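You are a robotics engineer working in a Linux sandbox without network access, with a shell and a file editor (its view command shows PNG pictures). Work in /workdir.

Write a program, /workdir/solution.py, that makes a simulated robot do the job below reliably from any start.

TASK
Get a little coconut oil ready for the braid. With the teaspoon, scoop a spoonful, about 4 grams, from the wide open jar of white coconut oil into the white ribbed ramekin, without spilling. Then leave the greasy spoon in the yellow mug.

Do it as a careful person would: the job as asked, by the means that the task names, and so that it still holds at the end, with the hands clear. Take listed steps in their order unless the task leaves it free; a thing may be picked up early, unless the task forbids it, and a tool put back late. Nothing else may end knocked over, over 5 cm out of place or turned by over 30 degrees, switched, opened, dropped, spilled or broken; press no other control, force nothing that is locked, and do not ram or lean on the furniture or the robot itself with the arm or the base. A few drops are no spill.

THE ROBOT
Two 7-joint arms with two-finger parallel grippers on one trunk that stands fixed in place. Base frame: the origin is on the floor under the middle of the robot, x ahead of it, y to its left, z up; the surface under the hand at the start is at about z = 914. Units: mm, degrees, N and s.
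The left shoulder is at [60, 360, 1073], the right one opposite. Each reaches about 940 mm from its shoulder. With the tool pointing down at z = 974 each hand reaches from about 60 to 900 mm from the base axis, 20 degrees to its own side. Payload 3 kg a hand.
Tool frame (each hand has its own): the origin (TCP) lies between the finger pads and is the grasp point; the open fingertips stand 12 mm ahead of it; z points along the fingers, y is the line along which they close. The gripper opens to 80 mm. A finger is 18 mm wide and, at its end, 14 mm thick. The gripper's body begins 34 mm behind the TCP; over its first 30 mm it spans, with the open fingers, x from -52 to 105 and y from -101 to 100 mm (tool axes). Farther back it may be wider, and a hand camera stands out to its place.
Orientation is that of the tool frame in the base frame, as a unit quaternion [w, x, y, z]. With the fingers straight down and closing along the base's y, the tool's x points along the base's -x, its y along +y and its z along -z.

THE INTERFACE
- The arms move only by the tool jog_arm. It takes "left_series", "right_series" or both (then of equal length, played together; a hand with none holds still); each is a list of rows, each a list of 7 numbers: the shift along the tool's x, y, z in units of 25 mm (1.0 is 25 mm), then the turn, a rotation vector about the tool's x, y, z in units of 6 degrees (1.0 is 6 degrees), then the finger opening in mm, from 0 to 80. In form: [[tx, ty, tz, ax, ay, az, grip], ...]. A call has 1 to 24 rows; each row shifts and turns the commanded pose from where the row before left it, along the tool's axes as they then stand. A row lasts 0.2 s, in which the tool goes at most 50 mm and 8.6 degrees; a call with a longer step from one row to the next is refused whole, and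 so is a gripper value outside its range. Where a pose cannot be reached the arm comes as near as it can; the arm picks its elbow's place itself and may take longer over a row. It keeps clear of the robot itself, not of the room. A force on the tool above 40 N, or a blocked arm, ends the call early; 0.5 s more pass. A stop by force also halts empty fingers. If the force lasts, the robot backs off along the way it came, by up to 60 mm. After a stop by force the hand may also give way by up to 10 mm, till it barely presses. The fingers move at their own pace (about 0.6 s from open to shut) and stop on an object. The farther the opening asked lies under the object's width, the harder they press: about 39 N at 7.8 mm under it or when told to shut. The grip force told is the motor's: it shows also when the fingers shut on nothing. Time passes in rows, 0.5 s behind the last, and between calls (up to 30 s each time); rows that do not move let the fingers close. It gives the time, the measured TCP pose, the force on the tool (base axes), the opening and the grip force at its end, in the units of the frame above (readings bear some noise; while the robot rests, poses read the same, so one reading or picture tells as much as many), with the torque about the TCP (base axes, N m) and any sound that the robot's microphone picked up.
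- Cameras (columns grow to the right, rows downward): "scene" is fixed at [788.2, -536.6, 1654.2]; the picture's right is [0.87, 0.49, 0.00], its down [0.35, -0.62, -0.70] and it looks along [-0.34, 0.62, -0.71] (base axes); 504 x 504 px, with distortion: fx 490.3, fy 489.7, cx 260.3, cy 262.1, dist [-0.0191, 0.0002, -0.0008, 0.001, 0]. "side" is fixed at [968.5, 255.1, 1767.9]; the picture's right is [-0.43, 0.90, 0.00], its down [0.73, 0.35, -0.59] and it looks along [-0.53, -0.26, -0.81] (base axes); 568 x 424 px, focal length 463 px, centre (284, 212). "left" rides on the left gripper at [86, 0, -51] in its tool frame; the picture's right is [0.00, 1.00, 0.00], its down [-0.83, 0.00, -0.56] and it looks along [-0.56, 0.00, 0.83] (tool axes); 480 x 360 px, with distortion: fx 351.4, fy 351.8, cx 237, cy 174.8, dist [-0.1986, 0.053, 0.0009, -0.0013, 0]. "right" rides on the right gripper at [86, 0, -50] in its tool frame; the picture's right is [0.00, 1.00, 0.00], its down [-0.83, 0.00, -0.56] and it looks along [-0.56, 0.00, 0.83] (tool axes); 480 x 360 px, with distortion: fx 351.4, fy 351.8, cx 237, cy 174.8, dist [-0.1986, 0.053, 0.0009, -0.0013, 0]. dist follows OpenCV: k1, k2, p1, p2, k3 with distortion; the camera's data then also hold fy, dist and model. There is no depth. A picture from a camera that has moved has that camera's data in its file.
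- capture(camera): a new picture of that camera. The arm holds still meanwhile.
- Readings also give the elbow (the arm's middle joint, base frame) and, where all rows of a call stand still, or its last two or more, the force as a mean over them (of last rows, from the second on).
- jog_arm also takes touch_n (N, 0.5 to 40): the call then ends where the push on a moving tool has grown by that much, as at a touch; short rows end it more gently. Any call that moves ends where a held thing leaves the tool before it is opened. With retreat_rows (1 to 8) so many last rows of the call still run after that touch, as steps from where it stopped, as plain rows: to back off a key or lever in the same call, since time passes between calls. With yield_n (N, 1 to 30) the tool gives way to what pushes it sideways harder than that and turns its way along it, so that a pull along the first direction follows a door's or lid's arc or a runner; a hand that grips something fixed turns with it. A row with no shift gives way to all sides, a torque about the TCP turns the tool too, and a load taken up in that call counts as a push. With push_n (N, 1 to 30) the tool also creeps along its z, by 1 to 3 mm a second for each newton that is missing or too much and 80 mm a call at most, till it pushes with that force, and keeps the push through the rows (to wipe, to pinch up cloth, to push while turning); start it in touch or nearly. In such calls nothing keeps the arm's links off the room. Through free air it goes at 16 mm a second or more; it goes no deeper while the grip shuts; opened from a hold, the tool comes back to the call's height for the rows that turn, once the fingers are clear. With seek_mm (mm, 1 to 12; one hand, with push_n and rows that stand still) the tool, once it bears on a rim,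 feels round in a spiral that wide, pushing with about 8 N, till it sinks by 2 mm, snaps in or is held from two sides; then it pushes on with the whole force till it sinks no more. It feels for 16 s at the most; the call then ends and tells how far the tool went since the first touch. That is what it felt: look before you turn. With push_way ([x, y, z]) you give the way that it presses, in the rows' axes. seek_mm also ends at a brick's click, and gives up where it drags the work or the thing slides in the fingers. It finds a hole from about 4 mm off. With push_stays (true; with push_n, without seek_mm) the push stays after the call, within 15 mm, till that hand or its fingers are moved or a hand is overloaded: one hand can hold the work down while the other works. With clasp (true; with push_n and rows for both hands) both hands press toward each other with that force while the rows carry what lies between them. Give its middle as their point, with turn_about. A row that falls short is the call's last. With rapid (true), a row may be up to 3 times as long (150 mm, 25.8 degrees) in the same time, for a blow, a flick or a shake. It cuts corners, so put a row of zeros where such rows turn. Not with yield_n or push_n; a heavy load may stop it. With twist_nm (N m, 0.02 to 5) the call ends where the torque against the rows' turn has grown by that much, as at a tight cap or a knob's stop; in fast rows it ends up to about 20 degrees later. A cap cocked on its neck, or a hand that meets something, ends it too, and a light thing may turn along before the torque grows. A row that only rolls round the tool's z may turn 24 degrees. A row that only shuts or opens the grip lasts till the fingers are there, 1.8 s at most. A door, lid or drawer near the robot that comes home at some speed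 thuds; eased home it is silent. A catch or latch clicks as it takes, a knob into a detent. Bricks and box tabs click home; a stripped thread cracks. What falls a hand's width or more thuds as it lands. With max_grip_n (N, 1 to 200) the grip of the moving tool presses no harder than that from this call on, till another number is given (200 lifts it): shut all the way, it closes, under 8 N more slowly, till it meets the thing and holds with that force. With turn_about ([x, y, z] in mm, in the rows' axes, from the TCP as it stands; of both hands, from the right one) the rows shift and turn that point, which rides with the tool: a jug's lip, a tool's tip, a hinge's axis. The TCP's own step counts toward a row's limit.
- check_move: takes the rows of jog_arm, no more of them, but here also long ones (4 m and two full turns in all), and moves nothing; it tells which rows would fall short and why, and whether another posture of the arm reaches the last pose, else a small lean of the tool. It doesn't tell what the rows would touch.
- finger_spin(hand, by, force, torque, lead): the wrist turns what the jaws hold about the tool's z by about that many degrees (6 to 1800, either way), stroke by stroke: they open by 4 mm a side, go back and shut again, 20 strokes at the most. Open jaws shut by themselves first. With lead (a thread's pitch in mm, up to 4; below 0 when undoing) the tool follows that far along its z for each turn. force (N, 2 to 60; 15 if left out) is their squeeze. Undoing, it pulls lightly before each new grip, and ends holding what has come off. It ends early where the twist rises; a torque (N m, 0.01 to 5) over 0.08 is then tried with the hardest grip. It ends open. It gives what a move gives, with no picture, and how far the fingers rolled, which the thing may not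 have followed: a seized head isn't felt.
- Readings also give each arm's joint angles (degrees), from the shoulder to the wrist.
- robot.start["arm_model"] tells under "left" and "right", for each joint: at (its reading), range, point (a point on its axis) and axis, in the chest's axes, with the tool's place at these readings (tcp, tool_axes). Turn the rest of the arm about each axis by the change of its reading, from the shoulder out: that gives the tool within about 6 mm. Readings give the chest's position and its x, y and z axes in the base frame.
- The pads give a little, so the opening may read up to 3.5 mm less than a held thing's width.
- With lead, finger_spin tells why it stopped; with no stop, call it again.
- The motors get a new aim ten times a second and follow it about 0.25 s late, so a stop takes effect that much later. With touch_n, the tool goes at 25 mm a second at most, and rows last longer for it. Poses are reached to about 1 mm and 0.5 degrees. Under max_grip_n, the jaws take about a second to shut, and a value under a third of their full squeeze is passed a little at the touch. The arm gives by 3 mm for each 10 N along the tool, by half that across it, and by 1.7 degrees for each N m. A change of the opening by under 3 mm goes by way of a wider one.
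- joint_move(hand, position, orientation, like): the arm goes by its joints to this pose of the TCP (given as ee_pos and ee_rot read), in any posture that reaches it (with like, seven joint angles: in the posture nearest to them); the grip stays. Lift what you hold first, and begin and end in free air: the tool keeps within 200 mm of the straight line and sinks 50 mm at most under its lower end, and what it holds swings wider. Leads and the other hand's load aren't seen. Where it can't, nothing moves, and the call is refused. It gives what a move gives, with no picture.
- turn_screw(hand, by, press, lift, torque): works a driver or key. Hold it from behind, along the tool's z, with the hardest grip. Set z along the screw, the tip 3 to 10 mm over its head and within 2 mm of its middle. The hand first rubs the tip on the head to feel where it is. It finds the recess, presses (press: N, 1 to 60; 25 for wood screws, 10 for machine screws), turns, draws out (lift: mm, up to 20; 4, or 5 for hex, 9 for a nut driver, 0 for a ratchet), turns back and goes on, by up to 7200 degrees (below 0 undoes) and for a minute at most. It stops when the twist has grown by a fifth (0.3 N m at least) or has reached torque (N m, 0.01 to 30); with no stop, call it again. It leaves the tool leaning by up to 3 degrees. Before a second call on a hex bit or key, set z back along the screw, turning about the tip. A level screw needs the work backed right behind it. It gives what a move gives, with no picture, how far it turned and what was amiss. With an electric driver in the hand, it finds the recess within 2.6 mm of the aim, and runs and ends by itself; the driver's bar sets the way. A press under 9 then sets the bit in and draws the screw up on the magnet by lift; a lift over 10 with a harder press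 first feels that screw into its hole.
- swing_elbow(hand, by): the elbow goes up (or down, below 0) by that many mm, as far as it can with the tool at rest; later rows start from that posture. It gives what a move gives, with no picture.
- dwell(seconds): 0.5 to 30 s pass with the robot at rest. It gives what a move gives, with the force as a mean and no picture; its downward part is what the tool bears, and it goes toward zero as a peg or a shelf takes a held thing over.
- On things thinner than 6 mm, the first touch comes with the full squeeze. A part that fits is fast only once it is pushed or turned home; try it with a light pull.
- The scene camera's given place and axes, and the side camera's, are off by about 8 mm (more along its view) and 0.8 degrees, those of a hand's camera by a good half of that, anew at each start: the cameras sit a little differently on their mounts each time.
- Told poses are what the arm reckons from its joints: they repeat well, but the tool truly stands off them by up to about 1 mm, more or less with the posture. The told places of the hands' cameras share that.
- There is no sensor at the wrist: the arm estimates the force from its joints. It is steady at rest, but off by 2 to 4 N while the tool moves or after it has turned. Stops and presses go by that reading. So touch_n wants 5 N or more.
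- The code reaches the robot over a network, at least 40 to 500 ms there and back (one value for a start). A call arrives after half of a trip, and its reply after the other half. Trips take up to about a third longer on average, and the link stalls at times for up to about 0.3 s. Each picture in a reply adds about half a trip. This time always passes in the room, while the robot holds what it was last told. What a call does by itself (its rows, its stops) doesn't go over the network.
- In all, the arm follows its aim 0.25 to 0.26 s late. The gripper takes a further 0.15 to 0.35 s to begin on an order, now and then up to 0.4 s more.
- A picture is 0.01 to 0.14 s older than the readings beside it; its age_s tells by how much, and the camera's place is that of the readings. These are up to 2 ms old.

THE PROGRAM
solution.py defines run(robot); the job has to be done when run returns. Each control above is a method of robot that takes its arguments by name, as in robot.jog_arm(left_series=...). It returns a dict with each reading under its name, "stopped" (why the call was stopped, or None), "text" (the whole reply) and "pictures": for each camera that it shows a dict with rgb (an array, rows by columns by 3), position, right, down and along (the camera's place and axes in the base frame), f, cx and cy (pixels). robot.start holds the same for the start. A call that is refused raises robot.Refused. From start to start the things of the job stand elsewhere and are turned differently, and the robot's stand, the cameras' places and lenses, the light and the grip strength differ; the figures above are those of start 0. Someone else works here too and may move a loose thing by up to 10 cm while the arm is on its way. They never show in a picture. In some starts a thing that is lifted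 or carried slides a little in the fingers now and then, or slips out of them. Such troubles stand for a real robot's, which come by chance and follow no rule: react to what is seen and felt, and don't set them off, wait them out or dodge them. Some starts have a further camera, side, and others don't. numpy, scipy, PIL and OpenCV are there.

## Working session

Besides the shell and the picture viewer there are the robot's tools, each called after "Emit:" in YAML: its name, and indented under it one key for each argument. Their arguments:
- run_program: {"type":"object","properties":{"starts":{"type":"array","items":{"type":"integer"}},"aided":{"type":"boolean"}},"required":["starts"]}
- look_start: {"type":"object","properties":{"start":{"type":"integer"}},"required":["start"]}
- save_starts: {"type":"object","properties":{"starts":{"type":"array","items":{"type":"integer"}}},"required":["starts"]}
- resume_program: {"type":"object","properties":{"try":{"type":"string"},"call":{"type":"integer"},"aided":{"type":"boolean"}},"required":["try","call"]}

Start 0 reads:
time_s: 0.0
left_ee_pos: [635.9, 184.1, 1225.3]
left_ee_rot: [0.001, 0.001, 1.0, 0.001]
left_wrist_force: [0.0, 0.0, 0.0]
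left_moment: [0.0, 0.0, 0.0]
left_width: 80.0
left_finger_force: 0.0
left_joint angles: [12.4, 8.0, 5.1, 85.7, -0.8, 86.3, 17.4]
left_elbow: [181.1, 326.1, 1375.1]
right_ee_pos: [457.6, -161.2, 1263.0]
right_ee_rot: [-0.001, 0.001, 1.0, 0.0]
right_wrist_force: [0.0, 0.0, 0.0]
right_moment: [0.0, 0.0, 0.0]
right_width: 80.0
right_finger_force: 0.2
right_joint angles: [15.6, -20.1, 8.8, 111.4, 3.0, 88.5, 23.9]
right_elbow: [26.1, -356.0, 1398.1]
chest position: [-0.0, 0.1, 1073.0]
chest axes: [[1.0, -0.0004, 0.0], [0.0004, 1.0, 0.0], [0.0, 0.0, 1.0]]
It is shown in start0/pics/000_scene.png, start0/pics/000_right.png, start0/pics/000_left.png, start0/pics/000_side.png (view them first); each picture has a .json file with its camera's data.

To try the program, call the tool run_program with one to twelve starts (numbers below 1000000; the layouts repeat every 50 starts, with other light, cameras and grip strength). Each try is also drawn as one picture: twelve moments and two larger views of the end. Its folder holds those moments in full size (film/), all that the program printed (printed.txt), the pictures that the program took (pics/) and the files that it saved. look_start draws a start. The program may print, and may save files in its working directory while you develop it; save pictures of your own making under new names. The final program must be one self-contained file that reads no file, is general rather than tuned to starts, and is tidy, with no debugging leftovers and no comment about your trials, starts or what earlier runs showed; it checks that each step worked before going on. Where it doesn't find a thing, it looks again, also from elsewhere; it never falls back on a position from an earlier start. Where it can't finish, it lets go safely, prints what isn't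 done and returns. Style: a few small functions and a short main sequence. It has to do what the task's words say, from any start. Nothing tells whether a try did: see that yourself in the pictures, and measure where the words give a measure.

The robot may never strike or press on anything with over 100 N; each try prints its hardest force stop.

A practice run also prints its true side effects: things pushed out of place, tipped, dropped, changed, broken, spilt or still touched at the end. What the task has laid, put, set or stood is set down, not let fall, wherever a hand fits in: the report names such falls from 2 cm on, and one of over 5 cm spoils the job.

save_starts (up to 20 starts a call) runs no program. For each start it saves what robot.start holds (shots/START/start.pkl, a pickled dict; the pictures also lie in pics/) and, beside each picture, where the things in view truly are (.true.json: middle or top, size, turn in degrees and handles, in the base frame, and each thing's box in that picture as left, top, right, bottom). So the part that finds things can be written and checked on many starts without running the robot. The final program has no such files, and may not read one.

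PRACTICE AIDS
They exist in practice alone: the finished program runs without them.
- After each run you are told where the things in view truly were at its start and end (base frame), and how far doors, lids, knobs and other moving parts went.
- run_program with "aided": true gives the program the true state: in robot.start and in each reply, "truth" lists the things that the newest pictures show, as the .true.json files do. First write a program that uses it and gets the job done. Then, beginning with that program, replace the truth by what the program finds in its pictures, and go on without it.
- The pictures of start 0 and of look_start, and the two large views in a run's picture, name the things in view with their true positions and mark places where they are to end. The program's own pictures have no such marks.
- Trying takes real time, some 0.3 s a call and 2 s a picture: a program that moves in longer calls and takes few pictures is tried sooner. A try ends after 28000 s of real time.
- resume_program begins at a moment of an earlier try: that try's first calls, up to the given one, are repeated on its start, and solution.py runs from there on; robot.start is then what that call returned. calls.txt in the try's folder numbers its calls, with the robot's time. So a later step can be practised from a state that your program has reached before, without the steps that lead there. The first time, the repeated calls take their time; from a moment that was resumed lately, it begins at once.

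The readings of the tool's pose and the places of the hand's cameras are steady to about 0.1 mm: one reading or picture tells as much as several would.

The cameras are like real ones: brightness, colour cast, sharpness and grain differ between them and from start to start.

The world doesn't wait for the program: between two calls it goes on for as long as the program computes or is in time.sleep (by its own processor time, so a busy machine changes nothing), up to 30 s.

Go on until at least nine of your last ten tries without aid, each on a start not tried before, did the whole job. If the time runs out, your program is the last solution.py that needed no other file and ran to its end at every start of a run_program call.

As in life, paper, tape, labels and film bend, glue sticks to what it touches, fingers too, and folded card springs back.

```bash
cd /workdir; ls -laR . | head -60; for f in start0/pics/*.json; do echo $f; cat $f; echo; done; nproc; free -g; python3 -c "import cv2, scipy, numpy; print(cv2.__version__, scipy.__version__, numpy.__version__)"
```

```text
.:
total 16
drwxr-xr-x  4 agent agent 4096 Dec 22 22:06 .
drwxr-xr-x 22 root  root  4096 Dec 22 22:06 ..
drwxr-xr-x  2 agent agent 4096 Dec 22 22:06 pics
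drwxr-xr-x  3 agent agent 4096 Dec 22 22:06 start0

./pics:
total 8
drwxr-xr-x 2 agent agent 4096 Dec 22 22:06 .
drwxr-xr-x 4 agent agent 4096 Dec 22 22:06 ..

./start0:
total 12
drwxr-xr-x 3 agent agent 4096 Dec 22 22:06 .
drwxr-xr-x 4 agent agent 4096 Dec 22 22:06 ..
drwxr-xr-x 2 agent agent 4096 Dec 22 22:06 pics

./start0/pics:
total 1264
drwxr-xr-x 2 agent agent   4096 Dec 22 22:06 .
drwxr-xr-x 3 agent agent   4096 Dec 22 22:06 ..
-rw-r--r-- 1 agent agent    272 Jan  1  1970 000_left.json
-rw-r--r-- 1 agent agent 224528 Jan  1  1970 000_left.png
-rw-r--r-- 1 agent agent    272 Jan  1  1970 000_right.json
-rw-r--r-- 1 agent agent 253848 Jan  1  1970 000_right.png
-rw-r--r-- 1 agent agent    272 Jan  1  1970 000_scene.json
-rw-r--r-- 1 agent agent 387634 Jan  1  1970 000_scene.png
-rw-r--r-- 1 agent agent    195 Jan  1  1970 000_side.json
-rw-r--r-- 1 agent agent 401103 Jan  1  1970 000_side.png
start0/pics/000_left.json
{"position": [548.9, 183.3, 1275.0], "right": [0.0011, 1.0, -0.0012], "down": [0.8261, -0.0002, 0.5635], "along": [0.5635, -0.0016, -0.8261], "f": 351.4, "cx": 237.0, "cy": 174.8, "fy": 351.8, "dist": [-0.1986, 0.053, 0.0009, -0.0013, 0], "model": "radial", "age_s": 0.03}
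start0/pics/000_right.json
{"position": [371.3, -160.8, 1312.6], "right": [0.0014, 1.0, -0.0027], "down": [0.8272, 0.0004, 0.5618], "along": [0.5618, -0.003, -0.8272], "f": 351.4, "cx": 237.0, "cy": 174.8, "fy": 351.8, "dist": [-0.1986, 0.053, 0.0009, -0.0013, 0], "model": "radial", "age_s": 0.024}
start0/pics/000_scene.json
{"position": [788.2, -536.6, 1654.2], "right": [0.8733, 0.4871, 0.0], "down": [0.3458, -0.62, -0.7043], "along": [-0.3431, 0.6151, -0.7099], "f": 490.3, "cx": 260.3, "cy": 262.1, "fy": 489.7, "dist": [-0.0191, 0.0002, -0.0008, 0.001, 0], "model": "radial", "age_s": 0.073}
start0/pics/000_side.json
{"position": [968.5, 255.1, 1767.9], "right": [-0.4344, 0.9007, 0.0], "down": [0.727, 0.3506, -0.5904], "along": [-0.5318, -0.2565, -0.8071], "f": 462.6, "cx": 284.0, "cy": 212.0, "age_s": 0.101}
2
               total        used        free      shared  buff/cache   available
Mem:               3           0           3           0           0           3
Swap:              0           0           0
4.12.0 1.16.1 2.3.5
```

View /workdir/start0/pics/000_scene.png

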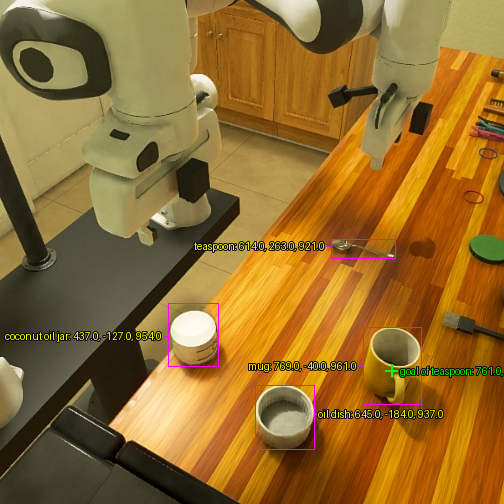

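View /workdir/start0/pics/000_right.png

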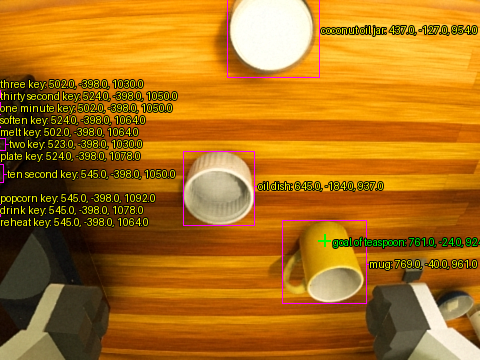

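View /workdir/start0/pics/000_left.png

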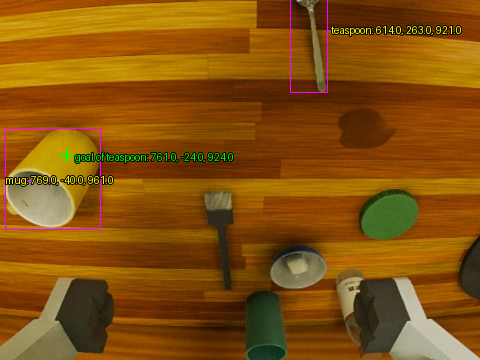

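View /workdir/start0/pics/000_side.png

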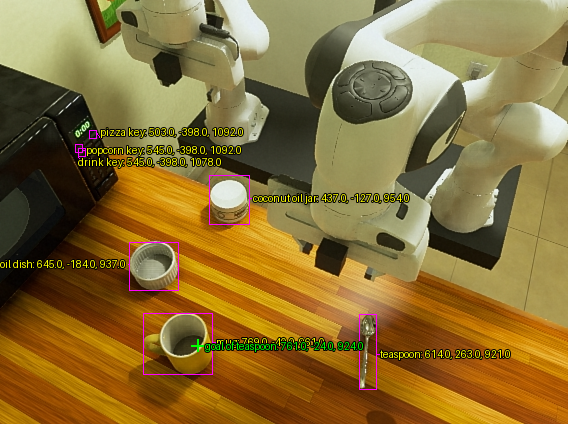

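Emit:
save_starts:
  starts: [0,1,2,3,4,5,6,7,8,9,10,11,12,13,14,15,16,17,18,19]

```text
shots/0: start.pkl, pics/000_scene.true.json, pics/000_right.true.json, pics/000_left.true.json, pics/000_side.true.json
shots/1: start.pkl, pics/000_scene.true.json, pics/000_right.true.json, pics/000_left.true.json, pics/000_side.true.json
shots/2: start.pkl, pics/000_scene.true.json, pics/000_right.true.json, pics/000_left.true.json, pics/000_side.true.json
shots/3: start.pkl, pics/000_scene.true.json, pics/000_right.true.json, pics/000_left.true.json, pics/000_side.true.json
shots/4: start.pkl, pics/000_scene.true.json, pics/000_right.true.json, pics/000_left.true.json, pics/000_side.true.json
shots/5: start.pkl, pics/000_scene.true.json, pics/000_right.true.json, pics/000_left.true.json, pics/000_side.true.json
shots/6: start.pkl, pics/000_scene.true.json, pics/000_right.true.json, pics/000_left.true.json, pics/000_side.true.json
shots/7: start.pkl, pics/000_scene.true.json, pics/000_right.true.json, pics/000_left.true.json, pics/000_side.true.json
shots/8: start.pkl, pics/000_scene.true.json, pics/000_right.true.json, pics/000_left.true.json, pics/000_side.true.json
shots/9: start.pkl, pics/000_scene.true.json, pics/000_right.true.json, pics/000_left.true.json, pics/000_side.true.json
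shots/10: start.pkl, pics/000_scene.true.json, pics/000_right.true.json, pics/000_left.true.json, pics/000_side.true.json
shots/11: start.pkl, pics/000_scene.true.json, pics/000_right.true.json, pics/000_left.true.json, pics/000_side.true.json
shots/12: start.pkl, pics/000_scene.true.json, pics/000_right.true.json, pics/000_left.true.json, pics/000_side.true.json
shots/13: start.pkl, pics/000_scene.true.json, pics/000_right.true.json, pics/000_left.true.json, pics/000_side.true.json
shots/14: start.pkl, pics/000_scene.true.json, pics/000_right.true.json, pics/000_left.true.json, pics/000_side.true.json
shots/15: start.pkl, pics/000_scene.true.json, pics/000_right.true.json, pics/000_left.true.json, pics/000_side.true.json
shots/16: start.pkl, pics/000_scene.true.json, pics/000_right.true.json, pics/000_left.true.json, pics/000_side.true.json
shots/17: start.pkl, pics/000_scene.true.json, pics/000_right.true.json, pics/000_left.true.json, pics/000_side.true.json
shots/18: start.pkl, pics/000_scene.true.json, pics/000_right.true.json, pics/000_left.true.json, pics/000_side.true.json
shots/19: start.pkl, pics/000_scene.true.json, pics/000_right.true.json, pics/000_left.true.json, pics/000_side.true.json
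```

```bash
cd /workdir; ls shots/0 shots/0/pics; cat shots/0/pics/000_scene.true.json; echo; cat shots/0/pics/000_side.true.json; echo; python3 -c "
import pickle
s=pickle.load(open('shots/0/start.pkl','rb'))
for k,v in s.items():
    if k=='pictures':
        for c,p in v.items(): print(c,{a:(b.shape if a=='rgb' else b) for a,b in p.items()})
    else: print(k,v)
"
```

```text
shots/0:
pics
start.pkl

shots/0/pics:
000_left.json
000_left.png
000_left.true.json
000_right.json
000_right.png
000_right.true.json
000_scene.json
000_scene.png
000_scene.true.json
000_side.json
000_side.png
000_side.true.json
{"time_s": 0.0, "things": [{"name": "teaspoon", "centre": [614.0, 263.0, 921.0], "size": [140.0, 29.0, 14.0], "yaw": -166.0, "tilt": 0, "foot_top_z": [914.0, 928.0], "handles": [[633.0, 268.0, 921.0]], "box": [331, 239, 395, 258]}, {"name": "coconut oil jar", "centre": [437.0, -127.0, 954.0], "size": [84.0, 84.0, 80.0], "yaw": 156.0, "tilt": 0, "foot_top_z": [914.0, 994.0], "box": [168, 303, 218, 366]}, {"name": "oil dish", "centre": [645.0, -184.0, 937.0], "size": [90.0, 88.0, 46.0], "yaw": 72.0, "tilt": 0, "foot_top_z": [914.0, 960.0], "box": [255, 385, 314, 449]}, {"name": "mug", "centre": [769.0, -40.0, 961.0], "size": [116.0, 78.0, 95.0], "yaw": -62.0, "tilt": 0, "foot_top_z": [914.0, 1009.0], "handles": [[794.0, -88.0, 969.0]], "box": [363, 327, 421, 404]}, {"name": "pizza key", "centre": [503.0, -398.0, 1092.0], "handles": [[503.0, -396.0, 1092.0]], "moves": "slides", "axis": [0.0, -1.0, 0.0], "now": -0.0, "shut_open": [0.0, 2.0]}, {"name": "popcorn key", "centre": [545.0, -398.0, 1092.0], "handles": [[545.0, -396.0, 1092.0]], "moves": "slides", "axis": [0.0, -1.0, 0.0], "now": -0.0, "shut_open": [0.0, 2.0]}, {"name": "plate key", "centre": [524.0, -398.0, 1078.0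], "handles": [[524.0, -396.0, 1078.0]], "moves": "slides", "axis": [0.0, -1.0, 0.0], "now": -0.0, "shut_open": [0.0, 2.0]}, {"name": "drink key", "centre": [545.0, -398.0, 1078.0], "handles": [[545.0, -396.0, 1078.0]], "moves": "slides", "axis": [0.0, -1.0, 0.0], "now": -0.0, "shut_open": [0.0, 2.0]}, {"name": "melt key", "centre": [502.0, -398.0, 1064.0], "handles": [[502.0, -396.0, 1064.0]], "moves": "slides", "axis": [0.0, -1.0, 0.0], "now": -0.0, "shut_open": [0.0, 2.0]}, {"name": "soften key", "centre": [524.0, -398.0, 1064.0], "handles": [[524.0, -396.0, 1064.0]], "moves": "slides", "axis": [0.0, -1.0, 0.0], "now": -0.0, "shut_open": [0.0, 2.0]}, {"name": "one minute key", "centre": [502.0, -398.0, 1050.0], "handles": [[502.0, -396.0, 1050.0]], "moves": "slides", "axis": [0.0, -1.0, 0.0], "now": -0.0, "shut_open": [0.0, 2.0]}, {"name": "reheat key", "centre": [545.0, -398.0, 1064.0], "handles": [[545.0, -396.0, 1064.0]], "moves": "slides", "axis": [0.0, -1.0, 0.0], "now": -0.0, "shut_open": [0.0, 2.0]}, {"name": "thirty second key", "centre": [524.0, -398.0, 1050.0], "handles": [[524.0, -396.0, 1050.0]], "moves": "slides", "axis": [0.0, -1.0, 0.0], "now": -0.0, "shut_open": [0.0, 2.0]}, {"name": "ten second key", "centre": [545.0, -398.0, 1050.0], "handles": [[545.0, -396.0, 1050.0]], "moves": "slides", "axis": [0.0, -1.0, 0.0], "now": -0.0, "shut_open": [0.0, 2.0]}, {"name": "three key", "centre": [502.0, -398.0, 1030.0], "handles": [[502.0, -396.0, 1030.0]], "moves": "slides", "axis": [0.0, -1.0, 0.0], "now": -0.0, "shut_open": [0.0, 2.0]}, {"name": "two key", "centre": [523.0, -398.0, 1030.0], "handles": [[523.0, -396.0, 1030.0]], "moves": "slides", "axis": [0.0, -1.0, 0.0], "now": -0.0, "shut_open": [0.0, 2.0]}]}
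{"time_s": 0.0, "things": [{"name": "teaspoon", "centre": [614.0, 263.0, 921.0], "size": [140.0, 29.0, 14.0], "yaw": -166.0, "tilt": 0, "foot_top_z": [914.0, 928.0], "handles": [[633.0, 268.0, 921.0]], "box": [359, 314, 376, 389]}, {"name": "coconut oil jar", "centre": [437.0, -127.0, 954.0], "size": [84.0, 84.0, 80.0], "yaw": 156.0, "tilt": 0, "foot_top_z": [914.0, 994.0], "box": [209, 175, 249, 224]}, {"name": "oil dish", "centre": [645.0, -184.0, 937.0], "size": [90.0, 88.0, 46.0], "yaw": 72.0, "tilt": 0, "foot_top_z": [914.0, 960.0], "box": [129, 242, 178, 290]}, {"name": "mug", "centre": [769.0, -40.0, 961.0], "size": [116.0, 78.0, 95.0], "yaw": -62.0, "tilt": 0, "foot_top_z": [914.0, 1009.0], "handles": [[794.0, -88.0, 969.0]], "box": [143, 313, 212, 374]}, {"name": "pizza key", "centre": [503.0, -398.0, 1092.0], "handles": [[503.0, -396.0, 1092.0]], "moves": "slides", "axis": [0.0, -1.0, 0.0], "now": -0.0, "shut_open": [0.0, 2.0], "box": [89, 130, 96, 138]}, {"name": "popcorn key", "centre": [545.0, -398.0, 1092.0], "handles": [[545.0, -396.0, 1092.0]], "moves": "slides", "axis": [0.0, -1.0, 0.0], "now": -0.0, "shut_open": [0.0, 2.0], "box": [75, 144, 82, 152]}, {"name": "plate key", "centre": [524.0, -398.0, 1078.0], "handles": [[524.0, -396.0, 1078.0]], "moves": "slides", "axis": [0.0, -1.0, 0.0], "now": -0.0, "shut_open": [0.0, 2.0]}, {"name": "drink key", "centre": [545.0, -398.0, 1078.0], "handles": [[545.0, -396.0, 1078.0]], "moves": "slides", "axis": [0.0, -1.0, 0.0], "now": -0.0, "shut_open": [0.0, 2.0], "box": [78, 148, 85, 156]}, {"name": "melt key", "centre": [502.0, -398.0, 1064.0], "handles": [[502.0, -396.0, 1064.0]], "moves": "slides", "axis": [0.0, -1.0, 0.0], "now": -0.0, "shut_open": [0.0, 2.0]}, {"name": "soften key", "centre": [524.0, -398.0, 1064.0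], "handles": [[524.0, -396.0, 1064.0]], "moves": "slides", "axis": [0.0, -1.0, 0.0], "now": -0.0, "shut_open": [0.0, 2.0]}, {"name": "one minute key", "centre": [502.0, -398.0, 1050.0], "handles": [[502.0, -396.0, 1050.0]], "moves": "slides", "axis": [0.0, -1.0, 0.0], "now": -0.0, "shut_open": [0.0, 2.0]}, {"name": "reheat key", "centre": [545.0, -398.0, 1064.0], "handles": [[545.0, -396.0, 1064.0]], "moves": "slides", "axis": [0.0, -1.0, 0.0], "now": -0.0, "shut_open": [0.0, 2.0]}, {"name": "thirty second key", "centre": [524.0, -398.0, 1050.0], "handles": [[524.0, -396.0, 1050.0]], "moves": "slides", "axis": [0.0, -1.0, 0.0], "now": -0.0, "shut_open": [0.0, 2.0]}, {"name": "ten second key", "centre": [545.0, -398.0, 1050.0], "handles": [[545.0, -396.0, 1050.0]], "moves": "slides", "axis": [0.0, -1.0, 0.0], "now": -0.0, "shut_open": [0.0, 2.0]}, {"name": "three key", "centre": [502.0, -398.0, 1030.0], "handles": [[502.0, -396.0, 1030.0]], "moves": "slides", "axis": [0.0, -1.0, 0.0], "now": -0.0, "shut_open": [0.0, 2.0]}, {"name": "two key", "centre": [523.0, -398.0, 1030.0], "handles": [[523.0, -396.0, 1030.0]], "moves": "slides", "axis": [0.0, -1.0, 0.0], "now": -0.0, "shut_open": [0.0, 2.0]}]}
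stopped None
text time_s: 0.0
left_ee_pos: [635.9, 184.1, 1225.3]
left_ee_rot: [0.001, 0.001, 1.0, 0.001]
left_wrist_force: [0.0, 0.0, 0.0]
left_moment: [0.0, 0.0, 0.0]
left_width: 80.0
left_finger_force: 0.0
left_joint angles: [12.4, 8.0, 5.1, 85.7, -0.8, 86.3, 17.4]
left_elbow: [181.1, 326.1, 1375.1]
right_ee_pos: [457.6, -161.2, 1263.0]
right_ee_rot: [-0.001, 0.001, 1.0, 0.0]
right_wrist_force: [0.0, 0.0, 0.0]
right_moment: [0.0, 0.0, 0.0]
right_width: 80.0
right_finger_force: 0.2
right_joint angles: [15.6, -20.1, 8.8, 111.4, 3.0, 88.5, 23.9]
right_elbow: [26.1, -356.0, 1398.1]
chest position: [-0.0, 0.1, 1073.0]
chest axes: [[1.0, -0.0004, 0.0], [0.0004, 1.0, 0.0], [0.0, 0.0, 1.0]]
time_s 0.0
left_ee_pos [635.9, 184.1, 1225.3]
left_ee_rot [0.001, 0.001, 1.0, 0.001]
left_wrist_force [0.0, 0.0, 0.0]
left_moment [0.0, 0.0, 0.0]
left_width 80.0
left_finger_force 0.0
left_joint angles [12.4, 8.0, 5.1, 85.7, -0.8, 86.3, 17.4]
left_elbow [181.1, 326.1, 1375.1]
right_ee_pos [457.6, -161.2, 1263.0]
right_ee_rot [-0.001, 0.001, 1.0, 0.0]
right_wrist_force [0.0, 0.0, 0.0]
right_moment [0.0, 0.0, 0.0]
right_width 80.0
right_finger_force 0.2
right_joint angles [15.6, -20.1, 8.8, 111.4, 3.0, 88.5, 23.9]
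right_elbow [26.1, -356.0, 1398.1]
chest position [-0.0, 0.1, 1073.0]
chest axes [[1.0, -0.0004, 0.0], [0.0004, 1.0, 0.0], [0.0, 0.0, 1.0]]
scene {'position': array([ 788.2, -536.6, 1654.2]), 'right': array([0.8733, 0.4871, 0.    ]), 'down': array([ 0.3458, -0.62  , -0.7043]), 'along': array([-0.3431,  0.6151, -0.7099]), 'f': 490.3, 'cx': 260.3, 'cy': 262.1, 'fy': 489.7, 'dist': array([-0.0191,  0.0002, -0.0008,  0.001 ,  0.    ]), 'model': 'radial', 'age_s': 0.073, 'rgb': (504, 504, 3)}
right {'position': array([ 371.3, -160.8, 1312.6]), 'right': array([ 0.0014,  1.    , -0.0027]), 'down': array([8.272e-01, 4.000e-04, 5.618e-01]), 'along': array([ 0.5618, -0.003 , -0.8272]), 'f': 351.4, 'cx': 237.0, 'cy': 174.8, 'fy': 351.8, 'dist': array([-0.1986,  0.053 ,  0.0009, -0.0013,  0.    ]), 'model': 'radial', 'age_s': 0.024, 'rgb': (360, 480, 3)}
left {'position': array([ 548.9,  183.3, 1275. ]), 'right': array([ 0.0011,  1.    , -0.0012]), 'down': array([ 8.261e-01, -2.000e-04,  5.635e-01]), 'along': array([ 0.5635, -0.0016, -0.8261]), 'f': 351.4, 'cx': 237.0, 'cy': 174.8, 'fy': 351.8, 'dist': array([-0.1986,  0.053 ,  0.0009, -0.0013,  0.    ]), 'model': 'radial', 'age_s': 0.03, 'rgb': (360, 480, 3)}
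side {'position': array([ 968.5,  255.1, 1767.9]), 'right': array([-0.4344,  0.9007,  0.    ]), 'down': array([ 0.727 ,  0.3506, -0.5904]), 'along': array([-0.5318, -0.2565, -0.8071]), 'f': 462.6, 'cx': 284.0, 'cy': 212.0, 'age_s': 0.101, 'rgb': (424, 568, 3)}
arm_model {'left': {'at': [12.38, 7.99, 5.08, 85.7, -0.78, 86.3, 17.41], 'range': [[-164.0, 164.0], [-99.0, 99.0], [-164.0, 164.0], [6.0, 174.0], [-164.0, 164.0], [-33.0, 179.0], [-209.0, 119.0]], 'point': [[60.0, 360.0, 0.0], [60.0, 360.0, 0.0], [102.9, 350.6, 312.9], [180.8, 326.0, 301.5], [551.7, 210.5, 359.3], [551.7, 210.5, 359.3], [635.8, 184.2, 252.3]], 'axis': [[0.0, 0.0, -1.0], [0.2143, 0.9768, 0.0], [-0.1358, 0.0298, -0.9903], [0.2991, 0.9541, -0.0123], [-0.952, 0.2993, 0.0639], [0.3, 0.954, 0.0013], [-0.001, -0.0011, 1.0]], 'slides': [False, False, False, False, False, False, False], 'tcp': [635.9, 184.3, 152.3], 'tool_axes': [[-1.0, 0.0007, -0.001], [0.0007, 1.0, 0.0011], [0.001, 0.0011, -1.0]]}, 'right': {'at': [15.64, -20.05, 8.78, 111.37, 3.02, 88.52, 23.86], 'range': [[-164.0, 164.0], [-99.0, 99.0], [-164.0, 164.0], [6.0, 174.0], [-164.0, 164.0], [-33.0, 179.0], [-209.0, 119.0]], 'point': [[60.0, -360.0, 0.0], [60.0, -360.0, 0.0], [-44.3, -389.2, 296.8], [26.0, -356.4, 324.8], [377.4, -196.6, 396.9], [377.4, -196.6, 396.9], [457.9, -161.1, 289.9]], 'axis': [[0.0, 0.0, 1.0], [-0.2696, 0.963, 0.0], [-0.3302, -0.0924, 0.9394], [-0.4045, 0.913, -0.0523], [0.9145, 0.4037, -0.0266], [-0.4038, 0.9148, 0.0003], [-0.0009, -0.0001, -1.0]], 'slides': [False, False, False, False, False, False, False], 'tcp': [457.8, -161.1, 189.9], 'tool_axes': [[-1.0, 0.0008, 0.0009], [0.0008, 1.0, -0.0001], [-0.0009, -0.0001, -1.0]]}}
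```

```bash
cd /workdir; mkdir -p dev tmp; cat > dev/montage.py <<'E'
import sys, pickle, numpy as np, cv2
def montage(imgs, cols, w, h, labels=None):
    rows=(len(imgs)+cols-1)//cols
    M=np.zeros((rows*h,cols*w,3),np.uint8)
    for i,im in enumerate(imgs):
        s=min(w/im.shape[1],h/im.shape[0])
        im=cv2.resize(im,None,fx=s,fy=s,interpolation=cv2.INTER_AREA if s<1 else cv2.INTER_CUBIC)[:h,:w].copy()
        if labels: cv2.putText(im,str(labels[i]),(4,16),0,0.55,(0,255,255),2)
        M[i//cols*h:i//cols*h+im.shape[0],i%cols*w:i%cols*w+im.shape[1]]=im
    return M
if __name__=='__main__':
    cam=sys.argv[1]; ids=[int(a) for a in sys.argv[3:]]
    ims=[];lab=[]
    for i in ids:
        s=pickle.load(open(f'shots/{i}/start.pkl','rb'))
        if cam in s['pictures']: ims.append(s['pictures'][cam]['rgb'][...,::-1]); lab.append(i)
    cv2.imwrite(sys.argv[2],montage(ims,4,480,400,lab))
E
python3 dev/montage.py scene tmp/m1.png 0 1 2 3 4 5 6 7 8 9 10 11; python3 dev/montage.py side tmp/m2.png 0 1 2 3 4 5 6 7 8 9 10 11
```

```text
(no output)
```

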